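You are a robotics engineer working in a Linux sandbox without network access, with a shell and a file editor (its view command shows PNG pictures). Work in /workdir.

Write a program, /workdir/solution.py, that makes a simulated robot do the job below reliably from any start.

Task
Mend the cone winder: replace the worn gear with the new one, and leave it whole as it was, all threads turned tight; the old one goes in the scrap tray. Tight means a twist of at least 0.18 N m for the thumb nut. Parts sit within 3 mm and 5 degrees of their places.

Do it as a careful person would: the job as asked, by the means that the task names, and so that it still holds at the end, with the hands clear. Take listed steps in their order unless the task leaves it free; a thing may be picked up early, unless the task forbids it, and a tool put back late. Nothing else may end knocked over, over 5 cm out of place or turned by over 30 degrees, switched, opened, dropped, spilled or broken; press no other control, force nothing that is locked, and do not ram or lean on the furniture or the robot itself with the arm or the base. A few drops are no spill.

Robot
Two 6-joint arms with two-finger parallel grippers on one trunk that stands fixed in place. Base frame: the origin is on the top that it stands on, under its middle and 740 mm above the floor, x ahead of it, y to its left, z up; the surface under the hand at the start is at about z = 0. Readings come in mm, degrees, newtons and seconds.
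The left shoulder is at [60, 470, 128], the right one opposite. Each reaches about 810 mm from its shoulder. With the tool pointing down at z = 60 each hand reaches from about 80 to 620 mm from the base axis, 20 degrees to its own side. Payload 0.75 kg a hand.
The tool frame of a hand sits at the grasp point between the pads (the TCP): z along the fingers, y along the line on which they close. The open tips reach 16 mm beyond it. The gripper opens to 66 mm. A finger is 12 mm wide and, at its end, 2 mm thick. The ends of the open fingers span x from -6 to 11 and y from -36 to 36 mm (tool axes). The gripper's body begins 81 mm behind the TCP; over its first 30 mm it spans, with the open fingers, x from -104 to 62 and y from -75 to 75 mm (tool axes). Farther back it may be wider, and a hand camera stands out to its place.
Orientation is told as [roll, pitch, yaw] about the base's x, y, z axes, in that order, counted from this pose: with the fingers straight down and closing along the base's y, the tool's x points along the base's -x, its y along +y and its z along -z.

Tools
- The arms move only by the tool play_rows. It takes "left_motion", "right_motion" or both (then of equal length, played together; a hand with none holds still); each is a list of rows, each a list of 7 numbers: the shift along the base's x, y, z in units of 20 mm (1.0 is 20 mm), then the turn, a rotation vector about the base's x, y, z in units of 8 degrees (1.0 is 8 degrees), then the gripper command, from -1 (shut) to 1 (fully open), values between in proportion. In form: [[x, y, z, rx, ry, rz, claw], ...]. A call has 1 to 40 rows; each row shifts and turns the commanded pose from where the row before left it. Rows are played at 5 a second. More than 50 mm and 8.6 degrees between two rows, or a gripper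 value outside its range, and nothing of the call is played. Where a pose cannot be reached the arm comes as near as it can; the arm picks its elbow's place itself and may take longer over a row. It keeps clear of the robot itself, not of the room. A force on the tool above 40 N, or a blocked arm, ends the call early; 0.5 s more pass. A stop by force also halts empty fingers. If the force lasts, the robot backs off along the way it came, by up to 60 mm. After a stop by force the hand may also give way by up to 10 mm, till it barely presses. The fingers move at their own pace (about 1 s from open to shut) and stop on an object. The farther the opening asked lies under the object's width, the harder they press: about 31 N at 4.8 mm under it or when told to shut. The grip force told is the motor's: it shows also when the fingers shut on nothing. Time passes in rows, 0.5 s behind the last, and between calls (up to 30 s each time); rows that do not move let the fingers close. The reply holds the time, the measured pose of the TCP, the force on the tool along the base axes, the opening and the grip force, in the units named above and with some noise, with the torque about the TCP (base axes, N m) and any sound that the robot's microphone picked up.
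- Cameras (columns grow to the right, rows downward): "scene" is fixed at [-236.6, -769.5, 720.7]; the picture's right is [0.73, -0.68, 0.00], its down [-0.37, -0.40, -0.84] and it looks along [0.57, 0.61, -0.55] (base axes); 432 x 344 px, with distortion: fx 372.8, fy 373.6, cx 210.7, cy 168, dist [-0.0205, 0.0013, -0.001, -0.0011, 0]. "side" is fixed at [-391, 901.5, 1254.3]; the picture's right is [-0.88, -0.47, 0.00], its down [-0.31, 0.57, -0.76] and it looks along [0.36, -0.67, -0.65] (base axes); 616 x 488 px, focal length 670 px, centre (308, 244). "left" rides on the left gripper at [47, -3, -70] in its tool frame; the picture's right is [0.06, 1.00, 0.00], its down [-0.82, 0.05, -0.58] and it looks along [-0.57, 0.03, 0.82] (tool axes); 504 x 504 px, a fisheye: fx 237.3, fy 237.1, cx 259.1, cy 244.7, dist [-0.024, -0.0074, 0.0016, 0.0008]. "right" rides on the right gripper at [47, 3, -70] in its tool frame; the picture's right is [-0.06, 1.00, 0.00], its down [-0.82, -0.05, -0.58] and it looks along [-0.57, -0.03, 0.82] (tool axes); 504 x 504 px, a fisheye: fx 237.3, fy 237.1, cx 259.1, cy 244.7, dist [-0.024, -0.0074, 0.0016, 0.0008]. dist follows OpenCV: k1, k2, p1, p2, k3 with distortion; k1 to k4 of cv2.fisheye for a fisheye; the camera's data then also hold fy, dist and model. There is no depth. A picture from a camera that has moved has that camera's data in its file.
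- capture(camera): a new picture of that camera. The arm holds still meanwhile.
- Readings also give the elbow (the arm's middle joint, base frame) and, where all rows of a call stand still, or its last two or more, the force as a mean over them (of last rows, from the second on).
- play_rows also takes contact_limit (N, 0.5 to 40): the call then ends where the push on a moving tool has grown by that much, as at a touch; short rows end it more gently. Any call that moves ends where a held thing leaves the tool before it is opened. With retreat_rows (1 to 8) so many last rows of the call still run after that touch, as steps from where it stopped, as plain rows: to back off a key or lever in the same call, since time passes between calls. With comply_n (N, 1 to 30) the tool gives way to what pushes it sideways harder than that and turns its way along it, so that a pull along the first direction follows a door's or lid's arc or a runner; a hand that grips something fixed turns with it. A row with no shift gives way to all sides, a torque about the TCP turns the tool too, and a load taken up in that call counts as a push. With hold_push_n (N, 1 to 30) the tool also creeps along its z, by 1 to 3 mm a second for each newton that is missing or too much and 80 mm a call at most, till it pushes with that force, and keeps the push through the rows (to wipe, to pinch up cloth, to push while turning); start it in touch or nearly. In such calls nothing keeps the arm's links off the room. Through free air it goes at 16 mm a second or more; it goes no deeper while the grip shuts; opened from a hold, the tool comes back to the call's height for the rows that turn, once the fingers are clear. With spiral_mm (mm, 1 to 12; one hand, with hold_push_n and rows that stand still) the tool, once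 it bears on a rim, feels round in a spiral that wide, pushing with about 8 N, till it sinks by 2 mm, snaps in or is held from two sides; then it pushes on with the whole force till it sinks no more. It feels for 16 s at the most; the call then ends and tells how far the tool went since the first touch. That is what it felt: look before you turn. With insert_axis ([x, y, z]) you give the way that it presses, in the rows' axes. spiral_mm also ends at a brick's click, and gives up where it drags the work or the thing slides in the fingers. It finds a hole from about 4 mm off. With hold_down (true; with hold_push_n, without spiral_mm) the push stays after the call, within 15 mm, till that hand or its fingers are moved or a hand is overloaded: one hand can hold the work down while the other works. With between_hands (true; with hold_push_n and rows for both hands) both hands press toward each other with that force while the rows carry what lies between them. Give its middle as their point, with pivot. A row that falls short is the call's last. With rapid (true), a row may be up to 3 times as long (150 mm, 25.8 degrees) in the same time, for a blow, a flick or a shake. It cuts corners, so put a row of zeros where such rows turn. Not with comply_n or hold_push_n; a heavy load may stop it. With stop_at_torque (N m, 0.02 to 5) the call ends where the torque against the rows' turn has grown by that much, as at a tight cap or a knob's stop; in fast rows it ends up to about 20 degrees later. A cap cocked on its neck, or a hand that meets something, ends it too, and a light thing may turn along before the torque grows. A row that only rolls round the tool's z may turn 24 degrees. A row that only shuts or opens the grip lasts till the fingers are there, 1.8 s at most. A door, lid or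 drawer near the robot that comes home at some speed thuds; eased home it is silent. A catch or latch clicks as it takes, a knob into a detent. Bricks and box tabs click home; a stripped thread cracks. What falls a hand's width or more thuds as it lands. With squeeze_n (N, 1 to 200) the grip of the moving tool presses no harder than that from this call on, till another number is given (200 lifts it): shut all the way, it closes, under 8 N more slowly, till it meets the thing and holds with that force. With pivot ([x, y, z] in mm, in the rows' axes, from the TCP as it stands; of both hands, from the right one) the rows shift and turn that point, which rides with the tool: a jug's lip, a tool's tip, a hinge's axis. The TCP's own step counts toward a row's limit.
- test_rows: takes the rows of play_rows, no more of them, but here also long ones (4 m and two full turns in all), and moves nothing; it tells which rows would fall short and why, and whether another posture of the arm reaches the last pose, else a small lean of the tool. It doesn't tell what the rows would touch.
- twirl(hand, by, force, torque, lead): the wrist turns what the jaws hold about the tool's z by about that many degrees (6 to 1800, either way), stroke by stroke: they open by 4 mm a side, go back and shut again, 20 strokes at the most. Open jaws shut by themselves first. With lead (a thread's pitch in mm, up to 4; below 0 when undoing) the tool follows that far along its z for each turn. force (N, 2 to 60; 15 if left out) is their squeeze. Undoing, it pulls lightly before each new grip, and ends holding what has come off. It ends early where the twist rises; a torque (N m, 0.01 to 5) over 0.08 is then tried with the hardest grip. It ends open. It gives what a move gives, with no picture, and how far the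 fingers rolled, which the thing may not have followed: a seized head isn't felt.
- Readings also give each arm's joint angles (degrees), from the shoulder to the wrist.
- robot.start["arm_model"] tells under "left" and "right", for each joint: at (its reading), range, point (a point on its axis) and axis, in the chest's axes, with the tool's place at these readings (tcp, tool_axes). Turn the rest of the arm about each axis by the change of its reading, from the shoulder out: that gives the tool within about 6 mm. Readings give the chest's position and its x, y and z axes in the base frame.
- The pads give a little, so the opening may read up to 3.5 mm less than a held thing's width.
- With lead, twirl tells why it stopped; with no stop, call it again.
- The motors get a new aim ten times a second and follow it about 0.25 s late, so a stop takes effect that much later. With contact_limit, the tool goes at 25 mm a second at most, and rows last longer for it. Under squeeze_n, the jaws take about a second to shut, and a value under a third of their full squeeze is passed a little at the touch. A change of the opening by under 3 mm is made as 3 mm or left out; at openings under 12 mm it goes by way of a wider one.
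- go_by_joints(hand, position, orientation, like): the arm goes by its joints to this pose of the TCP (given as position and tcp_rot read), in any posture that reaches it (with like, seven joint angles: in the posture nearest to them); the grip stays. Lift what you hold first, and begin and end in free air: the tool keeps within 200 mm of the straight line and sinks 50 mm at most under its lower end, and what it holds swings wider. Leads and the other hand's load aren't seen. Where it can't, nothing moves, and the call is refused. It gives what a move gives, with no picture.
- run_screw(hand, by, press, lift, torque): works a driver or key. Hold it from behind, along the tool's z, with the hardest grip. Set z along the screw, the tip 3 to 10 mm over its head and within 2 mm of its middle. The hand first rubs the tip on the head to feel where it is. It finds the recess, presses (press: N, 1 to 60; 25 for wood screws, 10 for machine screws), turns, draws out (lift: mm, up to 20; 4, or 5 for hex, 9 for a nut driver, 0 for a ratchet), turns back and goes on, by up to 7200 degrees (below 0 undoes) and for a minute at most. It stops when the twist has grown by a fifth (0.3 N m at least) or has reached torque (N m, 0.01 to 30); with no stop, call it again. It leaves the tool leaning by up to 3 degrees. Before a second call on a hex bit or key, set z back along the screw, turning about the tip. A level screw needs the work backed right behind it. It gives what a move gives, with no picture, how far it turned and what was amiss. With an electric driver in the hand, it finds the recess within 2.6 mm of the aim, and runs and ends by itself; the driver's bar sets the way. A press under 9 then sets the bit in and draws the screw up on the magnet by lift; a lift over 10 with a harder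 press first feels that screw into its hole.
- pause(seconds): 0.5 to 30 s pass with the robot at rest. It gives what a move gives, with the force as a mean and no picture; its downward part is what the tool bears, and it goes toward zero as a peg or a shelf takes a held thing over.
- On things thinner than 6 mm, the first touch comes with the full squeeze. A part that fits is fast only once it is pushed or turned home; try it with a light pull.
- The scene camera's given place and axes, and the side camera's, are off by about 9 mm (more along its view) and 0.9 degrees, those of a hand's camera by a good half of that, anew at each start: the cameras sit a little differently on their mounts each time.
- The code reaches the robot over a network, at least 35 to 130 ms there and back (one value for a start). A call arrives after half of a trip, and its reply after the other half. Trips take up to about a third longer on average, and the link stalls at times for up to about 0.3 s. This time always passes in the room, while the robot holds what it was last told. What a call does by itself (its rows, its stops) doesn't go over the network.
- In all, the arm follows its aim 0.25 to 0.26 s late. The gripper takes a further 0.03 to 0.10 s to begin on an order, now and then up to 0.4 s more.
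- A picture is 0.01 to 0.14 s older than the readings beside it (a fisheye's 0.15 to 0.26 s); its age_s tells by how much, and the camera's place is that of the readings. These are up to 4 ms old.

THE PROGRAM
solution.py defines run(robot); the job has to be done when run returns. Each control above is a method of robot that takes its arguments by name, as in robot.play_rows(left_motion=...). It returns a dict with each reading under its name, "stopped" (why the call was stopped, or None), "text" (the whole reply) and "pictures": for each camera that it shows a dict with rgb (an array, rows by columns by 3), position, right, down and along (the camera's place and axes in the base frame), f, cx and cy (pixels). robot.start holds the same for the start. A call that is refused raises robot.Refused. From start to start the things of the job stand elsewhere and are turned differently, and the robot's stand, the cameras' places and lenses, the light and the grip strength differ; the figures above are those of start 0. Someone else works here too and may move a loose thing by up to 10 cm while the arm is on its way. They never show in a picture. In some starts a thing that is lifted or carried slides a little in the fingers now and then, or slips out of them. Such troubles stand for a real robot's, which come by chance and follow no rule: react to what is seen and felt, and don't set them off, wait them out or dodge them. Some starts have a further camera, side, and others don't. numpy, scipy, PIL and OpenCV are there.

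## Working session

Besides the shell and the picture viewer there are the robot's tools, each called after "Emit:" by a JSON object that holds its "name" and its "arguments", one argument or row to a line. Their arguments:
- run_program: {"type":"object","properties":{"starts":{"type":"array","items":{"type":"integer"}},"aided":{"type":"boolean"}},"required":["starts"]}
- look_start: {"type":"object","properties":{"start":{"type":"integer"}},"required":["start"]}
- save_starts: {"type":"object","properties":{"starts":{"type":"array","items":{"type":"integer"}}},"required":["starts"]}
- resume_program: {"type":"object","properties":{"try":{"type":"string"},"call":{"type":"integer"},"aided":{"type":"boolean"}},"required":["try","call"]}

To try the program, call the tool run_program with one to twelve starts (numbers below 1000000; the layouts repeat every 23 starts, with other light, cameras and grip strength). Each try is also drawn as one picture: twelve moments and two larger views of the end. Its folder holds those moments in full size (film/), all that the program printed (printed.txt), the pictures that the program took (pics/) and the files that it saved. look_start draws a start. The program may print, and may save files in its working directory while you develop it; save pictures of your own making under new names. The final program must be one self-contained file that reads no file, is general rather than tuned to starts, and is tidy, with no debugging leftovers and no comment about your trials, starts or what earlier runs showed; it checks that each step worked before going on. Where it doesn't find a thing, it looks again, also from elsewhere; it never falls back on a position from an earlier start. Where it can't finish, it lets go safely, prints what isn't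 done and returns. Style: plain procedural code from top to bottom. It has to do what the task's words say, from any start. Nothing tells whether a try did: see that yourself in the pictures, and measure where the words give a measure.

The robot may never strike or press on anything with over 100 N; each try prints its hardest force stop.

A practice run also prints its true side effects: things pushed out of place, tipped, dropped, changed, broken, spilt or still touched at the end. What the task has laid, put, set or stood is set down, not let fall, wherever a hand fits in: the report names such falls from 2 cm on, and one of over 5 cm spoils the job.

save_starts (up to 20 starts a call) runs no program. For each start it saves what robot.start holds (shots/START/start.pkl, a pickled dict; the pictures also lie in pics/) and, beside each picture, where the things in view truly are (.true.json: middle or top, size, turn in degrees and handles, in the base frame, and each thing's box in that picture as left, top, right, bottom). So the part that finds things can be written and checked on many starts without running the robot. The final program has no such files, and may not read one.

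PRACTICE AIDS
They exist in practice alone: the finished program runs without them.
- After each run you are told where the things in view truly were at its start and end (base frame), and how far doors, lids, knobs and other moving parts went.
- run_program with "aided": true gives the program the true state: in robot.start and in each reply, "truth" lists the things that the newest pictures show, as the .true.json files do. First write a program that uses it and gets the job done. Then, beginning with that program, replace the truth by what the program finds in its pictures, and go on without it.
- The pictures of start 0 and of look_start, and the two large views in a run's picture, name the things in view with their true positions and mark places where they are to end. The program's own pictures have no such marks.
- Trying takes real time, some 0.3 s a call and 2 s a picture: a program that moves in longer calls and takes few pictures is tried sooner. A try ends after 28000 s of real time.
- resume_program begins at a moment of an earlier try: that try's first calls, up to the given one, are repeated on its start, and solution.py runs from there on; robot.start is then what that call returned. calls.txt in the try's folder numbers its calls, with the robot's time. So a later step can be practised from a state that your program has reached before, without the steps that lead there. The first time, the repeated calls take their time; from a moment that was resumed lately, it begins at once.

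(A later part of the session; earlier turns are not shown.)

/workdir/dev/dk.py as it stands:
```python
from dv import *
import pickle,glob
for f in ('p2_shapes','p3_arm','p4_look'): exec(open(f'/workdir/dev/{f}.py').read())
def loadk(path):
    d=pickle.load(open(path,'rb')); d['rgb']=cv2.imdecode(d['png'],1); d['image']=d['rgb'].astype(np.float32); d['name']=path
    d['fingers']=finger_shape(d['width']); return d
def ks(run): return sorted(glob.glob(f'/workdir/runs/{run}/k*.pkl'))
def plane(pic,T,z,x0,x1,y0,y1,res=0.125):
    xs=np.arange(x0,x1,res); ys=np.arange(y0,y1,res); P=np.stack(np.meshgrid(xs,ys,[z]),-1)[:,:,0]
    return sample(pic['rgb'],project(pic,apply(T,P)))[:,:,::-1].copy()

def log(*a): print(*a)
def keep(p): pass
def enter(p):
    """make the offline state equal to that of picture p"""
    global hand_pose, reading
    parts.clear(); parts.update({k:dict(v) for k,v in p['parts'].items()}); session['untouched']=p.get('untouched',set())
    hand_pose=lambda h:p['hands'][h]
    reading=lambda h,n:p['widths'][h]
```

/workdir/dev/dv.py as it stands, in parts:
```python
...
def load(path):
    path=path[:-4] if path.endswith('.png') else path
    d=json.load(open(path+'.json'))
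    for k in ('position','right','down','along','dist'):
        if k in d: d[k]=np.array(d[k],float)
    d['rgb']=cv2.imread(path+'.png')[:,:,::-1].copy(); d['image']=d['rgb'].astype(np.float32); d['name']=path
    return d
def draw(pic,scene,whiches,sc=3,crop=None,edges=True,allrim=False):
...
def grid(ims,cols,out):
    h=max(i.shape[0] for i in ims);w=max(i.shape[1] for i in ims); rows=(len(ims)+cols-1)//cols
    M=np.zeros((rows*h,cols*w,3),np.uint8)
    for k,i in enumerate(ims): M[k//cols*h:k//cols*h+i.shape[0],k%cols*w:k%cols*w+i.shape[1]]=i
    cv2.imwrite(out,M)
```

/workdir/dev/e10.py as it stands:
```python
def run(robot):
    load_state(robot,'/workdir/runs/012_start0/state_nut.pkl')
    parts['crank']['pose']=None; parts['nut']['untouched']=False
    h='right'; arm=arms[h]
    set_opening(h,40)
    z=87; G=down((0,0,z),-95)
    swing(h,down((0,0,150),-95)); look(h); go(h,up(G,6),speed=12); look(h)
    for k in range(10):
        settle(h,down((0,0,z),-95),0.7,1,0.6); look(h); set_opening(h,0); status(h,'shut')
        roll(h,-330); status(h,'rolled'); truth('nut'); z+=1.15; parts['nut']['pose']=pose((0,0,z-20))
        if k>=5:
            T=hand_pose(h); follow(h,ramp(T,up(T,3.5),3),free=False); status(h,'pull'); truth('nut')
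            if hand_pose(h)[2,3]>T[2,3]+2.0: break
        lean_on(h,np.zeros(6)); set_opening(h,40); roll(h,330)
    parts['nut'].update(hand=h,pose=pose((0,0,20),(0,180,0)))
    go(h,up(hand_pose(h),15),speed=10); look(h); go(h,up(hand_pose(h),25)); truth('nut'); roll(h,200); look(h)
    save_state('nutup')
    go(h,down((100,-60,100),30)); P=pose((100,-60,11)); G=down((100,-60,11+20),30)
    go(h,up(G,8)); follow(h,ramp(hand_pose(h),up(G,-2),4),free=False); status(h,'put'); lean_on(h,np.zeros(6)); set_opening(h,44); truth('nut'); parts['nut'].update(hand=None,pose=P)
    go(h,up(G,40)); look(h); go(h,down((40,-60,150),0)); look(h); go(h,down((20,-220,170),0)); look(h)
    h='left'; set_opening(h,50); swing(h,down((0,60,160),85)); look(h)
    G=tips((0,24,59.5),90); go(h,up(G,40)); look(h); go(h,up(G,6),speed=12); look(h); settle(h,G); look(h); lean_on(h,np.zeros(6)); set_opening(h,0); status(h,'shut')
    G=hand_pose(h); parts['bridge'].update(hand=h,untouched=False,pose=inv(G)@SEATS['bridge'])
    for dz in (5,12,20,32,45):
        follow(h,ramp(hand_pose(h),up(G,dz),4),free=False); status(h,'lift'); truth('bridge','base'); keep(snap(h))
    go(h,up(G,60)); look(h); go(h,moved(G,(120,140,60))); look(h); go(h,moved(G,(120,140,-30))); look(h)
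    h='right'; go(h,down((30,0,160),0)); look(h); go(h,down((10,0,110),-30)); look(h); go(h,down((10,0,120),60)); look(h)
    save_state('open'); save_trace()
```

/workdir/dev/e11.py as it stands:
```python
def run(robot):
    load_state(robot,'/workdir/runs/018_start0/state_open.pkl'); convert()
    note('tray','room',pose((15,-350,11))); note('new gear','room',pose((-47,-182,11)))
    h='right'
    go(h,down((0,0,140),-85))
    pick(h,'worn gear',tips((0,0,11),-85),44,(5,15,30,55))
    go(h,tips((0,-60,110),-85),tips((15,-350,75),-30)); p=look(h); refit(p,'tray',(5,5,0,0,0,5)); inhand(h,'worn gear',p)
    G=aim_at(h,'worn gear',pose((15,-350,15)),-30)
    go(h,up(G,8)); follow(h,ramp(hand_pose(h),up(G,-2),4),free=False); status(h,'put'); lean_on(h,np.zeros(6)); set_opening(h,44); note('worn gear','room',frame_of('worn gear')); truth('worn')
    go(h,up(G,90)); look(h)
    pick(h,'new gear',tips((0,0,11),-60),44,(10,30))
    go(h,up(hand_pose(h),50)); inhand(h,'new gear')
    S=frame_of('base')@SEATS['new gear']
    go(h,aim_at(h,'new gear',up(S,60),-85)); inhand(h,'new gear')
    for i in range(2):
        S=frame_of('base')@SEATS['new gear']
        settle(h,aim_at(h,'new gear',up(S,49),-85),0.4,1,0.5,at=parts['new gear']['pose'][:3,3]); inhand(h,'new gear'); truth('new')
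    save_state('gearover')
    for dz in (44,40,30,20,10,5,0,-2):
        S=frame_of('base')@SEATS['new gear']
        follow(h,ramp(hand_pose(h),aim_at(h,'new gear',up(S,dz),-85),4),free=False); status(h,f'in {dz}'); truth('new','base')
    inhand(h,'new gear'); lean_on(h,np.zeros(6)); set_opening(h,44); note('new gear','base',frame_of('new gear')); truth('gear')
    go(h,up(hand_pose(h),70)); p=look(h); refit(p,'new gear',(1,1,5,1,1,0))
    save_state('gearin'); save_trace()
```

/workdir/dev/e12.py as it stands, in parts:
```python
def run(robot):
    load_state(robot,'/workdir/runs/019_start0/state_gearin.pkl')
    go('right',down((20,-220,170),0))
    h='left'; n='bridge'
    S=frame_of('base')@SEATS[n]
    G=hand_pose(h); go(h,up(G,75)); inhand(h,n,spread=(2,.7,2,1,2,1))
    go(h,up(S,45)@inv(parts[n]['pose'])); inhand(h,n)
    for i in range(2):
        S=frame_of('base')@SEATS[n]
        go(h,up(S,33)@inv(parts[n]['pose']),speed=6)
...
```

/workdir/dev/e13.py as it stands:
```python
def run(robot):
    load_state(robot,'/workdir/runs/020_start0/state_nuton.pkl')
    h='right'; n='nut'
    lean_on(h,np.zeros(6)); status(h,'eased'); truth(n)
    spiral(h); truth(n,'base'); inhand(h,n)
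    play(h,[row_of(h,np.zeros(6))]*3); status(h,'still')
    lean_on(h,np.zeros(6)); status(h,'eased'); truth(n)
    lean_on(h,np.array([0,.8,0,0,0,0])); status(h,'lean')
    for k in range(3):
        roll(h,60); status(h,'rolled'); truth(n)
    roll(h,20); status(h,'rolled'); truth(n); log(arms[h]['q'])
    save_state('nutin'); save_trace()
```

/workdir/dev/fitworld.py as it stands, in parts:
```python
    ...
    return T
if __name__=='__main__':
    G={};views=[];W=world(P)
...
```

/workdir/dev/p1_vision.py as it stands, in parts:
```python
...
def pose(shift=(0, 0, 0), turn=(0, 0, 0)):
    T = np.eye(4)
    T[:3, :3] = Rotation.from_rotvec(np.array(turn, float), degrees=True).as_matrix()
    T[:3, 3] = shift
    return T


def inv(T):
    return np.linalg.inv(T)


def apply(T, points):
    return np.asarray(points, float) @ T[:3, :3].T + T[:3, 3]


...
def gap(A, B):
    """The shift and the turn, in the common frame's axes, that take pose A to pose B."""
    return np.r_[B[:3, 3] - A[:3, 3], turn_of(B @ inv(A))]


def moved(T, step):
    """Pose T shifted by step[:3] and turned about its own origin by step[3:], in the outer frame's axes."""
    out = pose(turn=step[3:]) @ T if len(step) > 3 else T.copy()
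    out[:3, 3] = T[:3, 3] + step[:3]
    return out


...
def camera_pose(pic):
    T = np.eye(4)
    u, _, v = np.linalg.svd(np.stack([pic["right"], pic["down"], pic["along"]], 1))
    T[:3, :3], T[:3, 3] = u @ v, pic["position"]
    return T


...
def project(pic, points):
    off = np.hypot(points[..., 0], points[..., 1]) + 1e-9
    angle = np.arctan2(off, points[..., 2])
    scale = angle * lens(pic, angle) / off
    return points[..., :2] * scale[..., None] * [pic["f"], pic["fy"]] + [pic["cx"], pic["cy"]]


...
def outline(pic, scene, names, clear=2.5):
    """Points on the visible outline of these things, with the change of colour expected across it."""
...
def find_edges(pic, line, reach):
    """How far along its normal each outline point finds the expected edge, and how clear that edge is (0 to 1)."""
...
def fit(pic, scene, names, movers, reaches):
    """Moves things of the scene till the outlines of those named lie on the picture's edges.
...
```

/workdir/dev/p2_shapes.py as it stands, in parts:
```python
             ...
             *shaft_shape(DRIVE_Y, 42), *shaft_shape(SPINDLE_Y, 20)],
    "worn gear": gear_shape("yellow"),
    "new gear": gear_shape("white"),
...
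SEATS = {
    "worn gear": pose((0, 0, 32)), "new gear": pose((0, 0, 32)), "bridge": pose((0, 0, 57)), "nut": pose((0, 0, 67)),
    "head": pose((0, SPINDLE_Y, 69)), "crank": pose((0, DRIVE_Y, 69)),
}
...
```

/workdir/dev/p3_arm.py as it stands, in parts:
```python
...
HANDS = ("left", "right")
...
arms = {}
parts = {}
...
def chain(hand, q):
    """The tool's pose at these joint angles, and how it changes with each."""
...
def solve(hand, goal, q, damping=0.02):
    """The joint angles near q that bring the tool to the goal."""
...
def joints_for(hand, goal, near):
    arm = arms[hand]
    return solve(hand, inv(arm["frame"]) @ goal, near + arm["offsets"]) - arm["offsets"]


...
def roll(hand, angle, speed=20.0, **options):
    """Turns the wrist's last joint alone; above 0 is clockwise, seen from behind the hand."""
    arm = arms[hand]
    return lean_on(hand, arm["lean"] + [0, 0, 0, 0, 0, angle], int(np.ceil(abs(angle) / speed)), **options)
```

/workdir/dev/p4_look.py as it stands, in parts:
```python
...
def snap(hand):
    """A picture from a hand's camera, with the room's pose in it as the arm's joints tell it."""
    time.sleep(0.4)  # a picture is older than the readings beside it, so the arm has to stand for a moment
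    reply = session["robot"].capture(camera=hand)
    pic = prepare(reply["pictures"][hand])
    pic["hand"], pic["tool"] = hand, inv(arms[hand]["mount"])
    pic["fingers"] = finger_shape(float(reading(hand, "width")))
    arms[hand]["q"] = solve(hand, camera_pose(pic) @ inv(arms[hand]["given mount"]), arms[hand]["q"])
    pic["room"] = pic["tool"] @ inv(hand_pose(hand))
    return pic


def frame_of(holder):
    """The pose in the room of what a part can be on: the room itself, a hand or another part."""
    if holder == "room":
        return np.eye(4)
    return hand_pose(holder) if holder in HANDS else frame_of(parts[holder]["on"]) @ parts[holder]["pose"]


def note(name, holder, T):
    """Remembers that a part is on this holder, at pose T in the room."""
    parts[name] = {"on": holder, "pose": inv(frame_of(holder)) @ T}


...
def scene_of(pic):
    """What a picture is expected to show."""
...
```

```bash
cd /workdir
cd dev; python3 - <<'E'
from dk import *
K=ks('020_start0'); ims=[]
for k,crop in ((5,(150,0,370,320)),(3,(150,0,370,320)),(13,(150,0,370,320))):
    p=loadk(K[k]); enter(p); print(K[k],parts['bridge']['on'])
    if k==5: note('bridge','base',frame_of('base')@SEATS['bridge'])
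    sc=scene_of(p); ims.append(draw(p,sc,['board','base','bridge']+(['nut'] if k==13 else []),3,crop))
grid(ims,3,'/workdir/v/a.png')
E
```

```text
/workdir/runs/020_start0/k0422.3_5.pkl base
/workdir/runs/020_start0/k0407.4_3.pkl left
/workdir/runs/020_start0/k0455.9_13.pkl base
```

View /workdir/v/a.png

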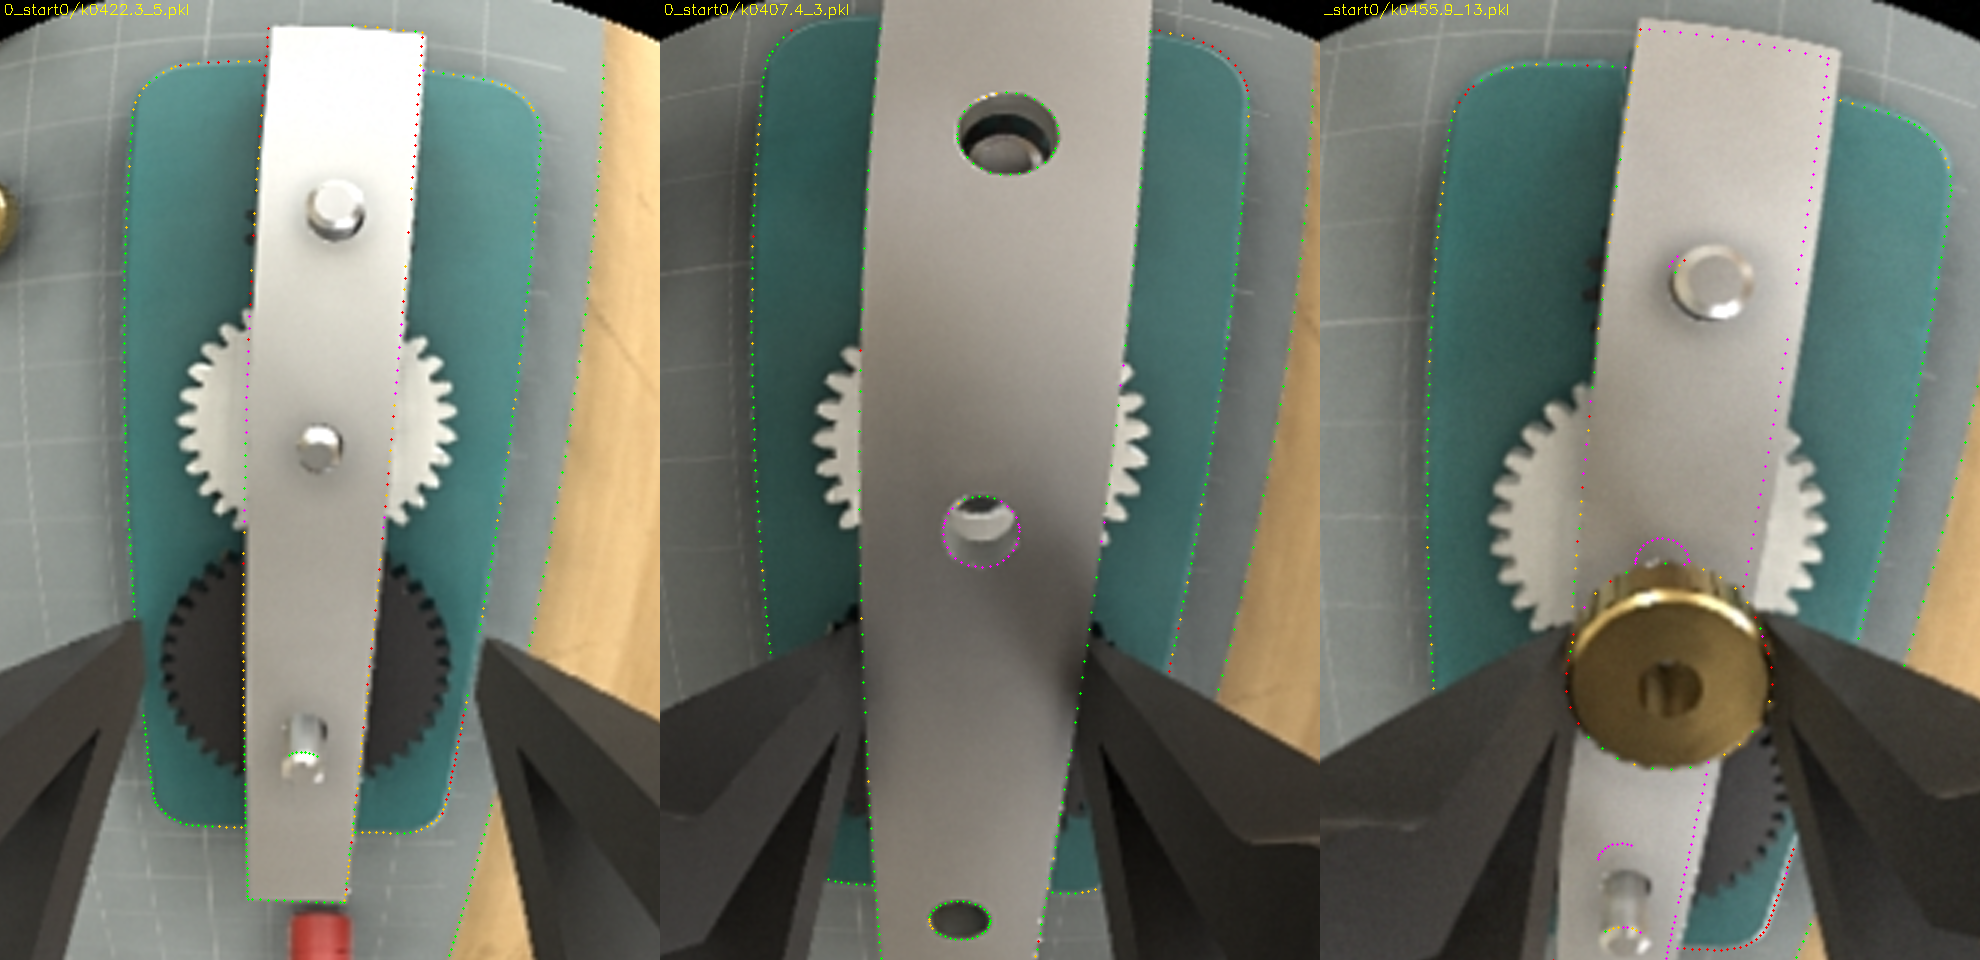

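```bash
cd /workdir/dev; cat > b6.py <<'E'
from dk import *
import dk,sys
def conv(p):
    if 'room' not in p:
        p['room']=p['world']; p['widths']={h:(p['width'] if h==p['hand'] else 30) for h in HANDS}
        P={name: {"on": "room", "pose": np.eye(4)} for name in ("board", "base")}; U=set()
        for n,q in p['parts'].items():
            if q['pose'] is not None:
                P[n]={'on':q['hand'] or ('base' if q['untouched'] else 'room'),'pose':q['pose']}
                if q['untouched'] and n!='worn gear': U.add(n)
        p['parts']=P; p['untouched']=U
    return p
def edge_pts(s,edge,share):
    n=len(s['corners']); M=n-(len(s['normals'])-2)
    V=s['corners'].reshape(-1,M,3); N=np.roll(V,-1,1)
    start=np.r_[V.reshape(-1,3),V[:-1].reshape(-1,3)]; span=np.r_[(N-V).reshape(-1,3),(V[1:]-V[:-1]).reshape(-1,3)]
    return start[edge]+span[edge]*share[:,None]
def loadall(runs,state):
    a=pickle.load(open(state,'rb'))[0]; arms.update(a); pics=[]
    for r in runs:
        for f in ks(r):
            p=conv(loadk(f))
            if not p.get('located'): continue
            h=p['hand']; arm=arms[h]
            q0=joints_for(h,p['hands'][h],np.array([60.0,25,70,0,85,60]))
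            p['q']=solve(h,camera_pose(p)@inv(arm['given mount']),q0); p['run']=r
            p['parts']['base']={'on':'room','pose':np.eye(4)}
            pics.append(p)
    return pics
def campose(p,x):
    """room in camera frame from kinematic parameters x (offsets6, frame6, mount6, extra)"""
    h=p['hand']; arm=arms[h]; q=p['q']+arm['offsets']+x[:6]
    if len(x)>18:
        T,J=chain(h,q); r=np.hypot(*(T[:2,3]-arm['points'][0][:2]))
        q=q+np.array([0,x[18]*(r-450)/100,x[19]*(np.cos(np.radians(q[1]+q[2]-90))-1),0,0,0])
        q[5]+=x[20]*np.sin(np.radians(q[5]))+x[21]*np.cos(np.radians(q[5]))
    return inv(moved(arm['frame'],x[6:12])@chain(h,q)[0]@arm['mount']@pose(x[12:15],x[15:18]))
if __name__=='__main__':
    pics=loadall(['012_start0','018_start0','019_start0','020_start0'],'/workdir/runs/020_start0/state_nuton.pkl'); print(len(pics))
    NX=int(sys.argv[1]); X_={h:np.zeros(NX) for h in HANDS}
    sig=np.r_[np.ones(6)*2,[10,10,10,1,1,1],[1,1,1,.3,.3,.3],np.ones(NX-18)*.5]
    for reach in (6,4,2,2,2):
        H={h:np.diag(1/sig**2) for h in HANDS}; b={h:-X_[h]/sig**2 for h in HANDS}; res=[]
        for p in pics:
            enter(p); h=p['hand']; x=X_[h]; T=campose(p,x); p['room']=T
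            sc=scene_of(p); L=outline(p,sc,['board','base']); o,c=find_edges(p,L,reach); goal=L['pixels']+o[:,None]*L['normal']
            f=lambda T:((project(p,apply(T,L['points']))-goal)*L['normal']).sum(1)
            m=f(T); J=np.array([(f(campose(p,x+0.01*e))-m)/0.01 for e in np.eye(NX)]).T
            tol=max(.5,reach*.3); w=c/(1+(m/tol)**2)**1.5/(4*tol)**2
            H[h]+=J.T@(J*w[:,None]); b[h]-=J.T@(w*m); res.append(m[c>0]); p['mad']=np.median(np.abs(m[c>0]))
        for h in HANDS: X_[h]=X_[h]+np.linalg.solve(H[h],b[h])
        m=np.concatenate(res); print(reach,len(m),np.median(np.abs(m)).round(3),(np.abs(m)<1).mean().round(3))
    print(X_)
    for p in pics:
        enter(p); h=p['hand']; T=campose(p,X_[h]); p['room']=T; sc=scene_of(p)
        s2,q=fit(p,sc,['board','base'],[([n for n in sc if n!=h],T,(4,4,4,1,1,1))],(2,2))
        Hk=inv(T)@p['tool']; Hv=inv(s2['board'][1])@p['tool']
        print(p['name'][14:],h,Hk[:3,3].round(0),p['q'][5].round(),'mad %.2f'%p['mad'],gap(Hk,Hv),gap(Hk,p['hands'][h])[:3])
E
python3 b6.py 18 | cut -c1-170
```

```text
77
6 20685 0.645 0.689
4 20570 0.278 0.894
2 20300 0.26 0.923
2 20301 0.258 0.922
2 20302 0.257 0.923
{'left': array([-0.08, -0.52,  0.08,  0.1 , -0.01, -0.04,  0.55,  0.34, -3.73,  0.11, -0.04, -0.03, -0.5 , -0.12,  0.25, -0.24,  0.2 ,  0.19]), 'right': array([-0.04, -0.
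012_start0/k0006.0_0.pkl right [  9. -76. 194.] 62.0 mad 0.25 [ 0.   -0.94 -0.27  0.08 -0.01 -0.01] [-0.18 -0.3  -0.26]
012_start0/k0010.8_1.pkl right [ 19. -68. 189.] 106.0 mad 0.22 [-0.14 -0.79  0.27  0.04 -0.05 -0.04] [-0.1  -0.33  0.24]
012_start0/k0014.2_2.pkl right [  1. -91. 196.] 136.0 mad 0.23 [-0.17 -0.02 -0.19  0.07 -0.01 -0.01] [ 0.08 -0.52 -0.11]
012_start0/k0019.8_3.pkl left [ 19.  32. 207.] 64.0 mad 0.26 [ 0.01 -1.34 -0.12  0.2  -0.02 -0.04] [ 0.26 -0.43  0.3 ]
012_start0/k0024.8_4.pkl left [ 19.  58. 190.] 110.0 mad 0.18 [-0.05 -0.38  0.26  0.02  0.02 -0.07] [ 0.3  -0.66  0.33]
012_start0/k0028.4_5.pkl left [  1.  41. 178.] 145.0 mad 0.20 [-0.28 -0.37  0.17 -0.01 -0.04 -0.02] [ 0.29 -0.39  0.27]
012_start0/k0033.3_6.pkl left [  1.  13. 109.] 143.0 mad 0.28 [-0.15  0.18  0.11 -0.04 -0.04 -0.08] [-0.14 -0.25  0.33]
012_start0/k0040.8_7.pkl right [  6. -64. 154.] 131.0 mad 0.29 [-0.04 -0.94 -0.5   0.22 -0.03 -0.01] [ 0.11 -1.   -0.12]
012_start0/k0044.1_8.pkl right [ -2. -61.  98.] 124.0 mad 0.30 [ 0.25 -0.35 -0.35  0.22  0.13 -0.07] [-0.05 -0.51 -0.02]
012_start0/k0047.2_9.pkl right [  1. -61.  90.] 122.0 mad 0.28 [-0.04 -0.22 -0.01  0.25  0.1  -0.02] [-0.42 -0.28  0.06]
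012_start0/k0049.1_10.pkl right [  1. -61.  89.] 122.0 mad 0.29 [ 0.35 -0.08 -0.18  0.16  0.14  0.02] [-0.03 -0.58 -0.3 ]
012_start0/k0069.8_12.pkl right [ 104. -162.   72.] 97.0 mad 0.23 [-0.37  0.49  0.09  0.05 -0.08 -0.07] [-0.29  0.16 -0.27]
012_start0/k0072.0_13.pkl right [ 109. -161.  143.] 106.0 mad 0.27 [-0.05 -0.4  -0.    0.01  0.05 -0.1 ] [-0.31 -0.44 -0.12]
012_start0/k0082.1_14.pkl right [  1. -17. 108.] 123.0 mad 0.26 [ 0.31 -0.21  0.06  0.1   0.11 -0.05] [-0.05 -0.53 -0.03]
012_start0/k0089.5_15.pkl left [ -1.  81. 160.] 151.0 mad 0.26 [-0.02 -0.2   0.41 -0.06 -0.02 -0.06] [ 0.36 -0.65  0.69]
012_start0/k0092.7_16.pkl left [-2. 80. 97.] 150.0 mad 0.23 [-0.01  0.06  0.19 -0.02 -0.01 -0.05] [ 0.05 -0.29  0.35]
012_start0/k0096.1_17.pkl left [-1. 78. 92.] 150.0 mad 0.45 [ 0.45  0.35 -0.03 -0.03  0.01 -0.  ] [ 0.48 -0.08  0.14]
012_start0/k0097.9_18.pkl left [-1. 78. 92.] 150.0 mad 0.29 [-0.13  0.3   0.05 -0.02 -0.02 -0.11] [-0.08 -0.02  0.36]
012_start0/k0108.8_19.pkl left [ -0.  75. 125.] 151.0 mad 0.22 [-0.12 -0.09  0.01 -0.03 -0.02 -0.07] [ 0.08 -0.33  0.35]
012_start0/k0118.4_20.pkl left [-12. 202.  78.] 136.0 mad 0.34 [-0.35  0.96 -0.46 -0.23 -0.11  0.02] [ 0.04 -0.23  0.32]
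012_start0/k0120.4_21.pkl left [-11. 203. 144.] 138.0 mad 0.43 [-0.11  0.03  0.2   0.03  0.02 -0.1 ] [0.17 0.12 0.47]
012_start0/k0127.4_22.pkl right [ -4.   2. 157.] 65.0 mad 0.22 [-0.18 -0.12 -0.06 -0.   -0.08 -0.06] [-0.13 -0.01  0.09]
018_start0/k0131.7_0.pkl right [  2.  -0. 149.] 162.0 mad 0.23 [ 0.18  0.15 -0.05 -0.03 -0.02  0.02] [ 0.17 -0.    0.03]
018_start0/k0134.4_1.pkl right [ 1. -1. 93.] 162.0 mad 0.22 [ 0.11 -0.2  -0.24  0.    0.03 -0.03] [-0.11 -0.51 -0.33]
018_start0/k0136.7_2.pkl right [ 0.  1. 87.] 162.0 mad 0.17 [ 0.07 -0.4   0.02 -0.03  0.02  0.01] [-0.19 -0.74 -0.05]
018_start0/k0150.3_3.pkl right [ 0. -0. 87.] 162.0 mad 0.24 [ 0.25 -0.25 -0.21  0.01  0.08 -0.  ] [-0.11 -0.7  -0.36]
018_start0/k0166.4_4.pkl right [ 0.  1. 90.] 162.0 mad 0.30 [ 0.3  -0.31 -0.11 -0.01  0.03 -0.  ] [ 0.03 -0.64 -0.27]
018_start0/k0182.1_5.pkl right [ 0.  1. 91.] 162.0 mad 0.20 [-0.   -0.37 -0.   -0.01  0.06 -0.02] [-0.29 -0.74 -0.12]
018_start0/k0195.2_6.pkl right [ 1.  1. 92.] 163.0 mad 0.23 [-0.04 -0.4  -0.28  0.    0.05  0.01] [-0.33 -0.93 -0.42]
018_start0/k0208.7_7.pkl right [ 0.  0. 92.] 162.0 mad 0.18 [ 0.02 -0.33 -0.01  0.01  0.01 -0.02] [-0.26 -0.78 -0.2 ]
018_start0/k0229.2_8.pkl right [-1. -1. 93.] 162.0 mad 0.21 [ 0.19 -0.15 -0.09 -0.01  0.09 -0.02] [-0.09 -0.46 -0.22]
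018_start0/k0237.9_9.pkl right [ -1.  -1. 113.] 192.0 mad 0.23 [-0.26 -0.06 -0.15 -0.09 -0.03  0.05] [0.3  1.08 0.44]
018_start0/k0242.2_10.pkl right [ -1.   1. 143.] 32.0 mad 0.39 [-0.09  0.14  0.06  0.07  0.01 -0.  ] [-0.19 -0.03  0.53]
018_start0/k0251.7_11.pkl right [ 99. -60.  67.] 25.0 mad 0.20 [ 0.05  1.15 -0.07  0.06  0.01  0.02] [0.17 1.2  0.15]
018_start0/k0254.6_12.pkl right [ 41. -58. 150.] 60.0 mad 0.20 [ 0.09 -0.67  0.09  0.05  0.04 -0.  ] [0.17 0.02 0.15]
018_start0/k0257.7_13.pkl right [  19. -219.  176.] 50.0 mad 0.29 [ 0.74  0.5   0.49 -0.02  0.28  0.04] [0.28 0.11 0.48]
018_start0/k0261.0_14.pkl left [ -0.  63. 165.] 151.0 mad 0.21 [ 0.01 -0.2   0.28  0.02 -0.01 -0.01] [ 0.37 -0.24  0.49]
018_start0/k0263.1_15.pkl left [  2.  28. 117.] 158.0 mad 0.26 [ 0.18  0.04 -0.22  0.03 -0.    0.04] [ 0.3  -0.02  0.02]
018_start0/k0265.5_16.pkl left [-0. 26. 80.] 158.0 mad 0.21 [-0.08  0.1   0.    0.03 -0.01  0.05] [-0.08  0.99  0.03]
018_start0/k0267.8_17.pkl left [-1. 27. 74.] 158.0 mad 0.44 [ 0.3  -0.08 -0.07  0.02 -0.    0.05] [ 0.28  1.16 -0.1 ]
018_start0/k0282.3_23.pkl left [ -1.  28. 134.] 158.0 mad 0.26 [-0.18 -0.53 -0.15  0.06 -0.03  0.01] [ 0.05 -0.17  0.2 ]
018_start0/k0285.6_24.pkl left [121. 169. 140.] 134.0 mad 0.26 [-0.37  0.18 -0.06 -0.1  -0.21 -0.03] [-0.04  0.22 -0.47]
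018_start0/k0288.0_25.pkl left [123. 165.  47.] 134.0 mad 0.25 [-0.2   0.23 -0.18 -0.   -0.13 -0.02] [-0.27  0.35 -0.4 ]
018_start0/k0291.6_26.pkl right [ 34.  -4. 150.] 63.0 mad 0.23 [-0.03  0.18  0.18 -0.02  0.02  0.01] [ 0.21 -0.23  0.57]
018_start0/k0294.6_27.pkl right [  7.   3. 113.] 97.0 mad 0.25 [ 0.02  0.13 -0.18 -0.1  -0.04 -0.07] [0.46 0.37 0.25]
018_start0/k0299.9_28.pkl right [  8.  -2. 117.] 6.0 mad 0.27 [ 0.13  0.26 -0.16  0.02 -0.03  0.05] [ 0.35 -0.29  0.38]
019_start0/k0309.1_0.pkl right [  1.  -3. 130.] 152.0 mad 0.21 [-0.15  0.18 -0.03  0.01 -0.04  0.04] [-0.32  0.16 -0.11]
019_start0/k0311.4_1.pkl right [ 0. -5. 84.] 152.0 mad 0.26 [-0.14  0.34 -0.19 -0.01 -0.06 -0.01] [-0.61  0.39 -0.37]
019_start0/k0319.5_2.pkl right [ 1. -5. 60.] 152.0 mad 0.25 [-0.28  0.06 -0.25  0.05 -0.12 -0.02] [-0.73  0.08 -0.3 ]
019_start0/k0326.0_3.pkl right [  2.  -5. 121.] 152.0 mad 0.19 [-0.04  0.11  0.12 -0.01 -0.03  0.07] [-0.49  0.13 -0.05]
019_start0/k0331.1_4.pkl right [  22. -349.  101.] 60.0 mad 0.28 [-0.04 -1.04 -0.91  0.08 -0.03 -0.06] [ 0.11 -0.65 -0.65]
019_start0/k0339.2_5.pkl right [  21. -351.  135.] 60.0 mad 0.32 [ 0.02 -1.17 -0.96  0.08  0.01 -0.06] [ 0.1  -1.05 -0.9 ]
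019_start0/k0343.3_6.pkl right [ -44. -187.  104.] 121.0 mad 0.34 [ 0.32 -0.08  0.67  0.01  0.27 -0.02] [ 0.03  0.12 -0.13]
019_start0/k0345.6_7.pkl right [ -47. -185.   62.] 121.0 mad 0.35 [-0.31 -0.23  0.37  0.14  0.09 -0.17] [-0.27 -0.11 -0.01]
019_start0/k0351.7_8.pkl right [ -46. -183.   40.] 122.0 mad 0.23 [-0.22 -0.03  0.28  0.04  0.11 -0.04] [-0.3   0.13 -0.24]
019_start0/k0355.2_9.pkl right [ -46. -182.   70.] 122.0 mad 0.40 [ 0.1  -0.34  1.06  0.03  0.32 -0.04] [-0.12 -0.23  0.28]
019_start0/k0357.5_10.pkl right [ -47. -183.  120.] 123.0 mad 0.33 [ 0.51 -0.11  0.88 -0.03  0.28  0.07] [ 0.37 -0.25  0.6 ]
019_start0/k0360.8_11.pkl right [ -3.  -1. 114.] 152.0 mad 0.22 [ 0.02  0.4  -0.06 -0.03 -0.   -0.05] [-0.37  0.32 -0.28]
019_start0/k0368.2_12.pkl right [ -1.  -4. 108.] 152.0 mad 0.26 [ 0.1   0.09 -0.11 -0.02 -0.01 -0.03] [-0.35  0.09 -0.33]
019_start0/k0371.6_13.pkl right [  0.  -3. 108.] 152.0 mad 0.31 [-0.32  0.02  0.06 -0.04 -0.04  0.01] [-0.71  0.08 -0.12]
019_start0/k0384.9_14.pkl right [ 1. -2. 60.] 152.0 mad 0.41 [-0.44  0.05  0.04  0.04 -0.12 -0.05] [-0.77  0.1  -0.08]
019_start0/k0390.5_15.pkl right [  1.  -1. 126.] 152.0 mad 0.22 [-0.19  0.07  0.02 -0.06 -0.07  0.04] [-0.59  0.17 -0.22]
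020_start0/k0397.1_0.pkl left [121. 166. 119.] 135.0 mad 0.42 [-0.12  0.7  -0.78 -0.05 -0.1  -0.05] [-0.33  0.66 -0.64]
020_start0/k0400.4_1.pkl left [ -1.  25. 119.] 157.0 mad 0.21 [ 0.11 -0.98  0.17  0.11  0.   -0.01] [-0.56 -0.69 -0.19]
020_start0/k0403.2_2.pkl left [  0.  26. 106.] 158.0 mad 0.28 [-0.11  0.18 -0.06 -0.02 -0.    0.  ] [-0.85  0.05 -0.39]
020_start0/k0407.4_3.pkl left [  1.  25. 108.] 158.0 mad 0.37 [-0.26  0.36  0.03 -0.03  0.02  0.02] [-1.09  0.32 -0.49]
020_start0/k0417.6_4.pkl left [-0. 25. 66.] 157.0 mad 0.43 [ 0.24  0.06  0.29  0.04 -0.    0.01] [-0.23 -0.27  0.17]
020_start0/k0422.3_5.pkl left [  0.  24. 139.] 157.0 mad 0.32 [-0.37 -0.27 -0.08  0.02 -0.04  0.07] [-0.78 -0.79 -0.31]
020_start0/k0430.1_6.pkl right [100. -64. 101.] 114.0 mad 0.27 [-0.69  0.43  0.53  0.1  -0.24  0.02] [ 1.35  0.03 -0.05]
020_start0/k0432.4_7.pkl right [101. -63.  56.] 114.0 mad 0.13 [-0.79  0.68  0.27  0.06 -0.19  0.05] [ 1.35  0.02 -0.53]
020_start0/k0438.4_8.pkl right [102. -65.  30.] 114.0 mad 0.17 [-0.59  1.12  0.23 -0.04 -0.16 -0.  ] [ 1.65  0.5  -0.47]
020_start0/k0441.9_9.pkl right [101. -66.  61.] 114.0 mad 0.21 [-0.86  0.96  0.35 -0.06 -0.25 -0.01] [ 1.11  0.49 -0.2 ]
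020_start0/k0444.1_10.pkl right [100. -67. 112.] 114.0 mad 0.37 [ 2.28  0.37 -0.14  0.07  0.69  0.04] [1.36 0.01 0.04]
020_start0/k0452.4_11.pkl right [ -3.   3. 119.] -32.0 mad 0.29 [-0.1  -0.63  0.15  0.05  0.    0.  ] [-0.34 -1.08  0.03]
020_start0/k0454.3_12.pkl right [ -1.   5. 101.] -33.0 mad 0.31 [ 0.14 -0.67 -0.12  0.07  0.04  0.01] [-0.37 -1.47 -0.36]
020_start0/k0455.9_13.pkl right [ -1.   6. 101.] -33.0 mad 0.32 [-0.14 -0.62  0.08  0.07  0.02  0.02] [-0.65 -1.31 -0.19]
020_start0/k0462.9_14.pkl right [ 0.  7. 97.] -33.0 mad 0.30 [ 0.3  -0.5  -0.11  0.08  0.09 -0.  ] [-0.39 -1.61 -0.45]
```

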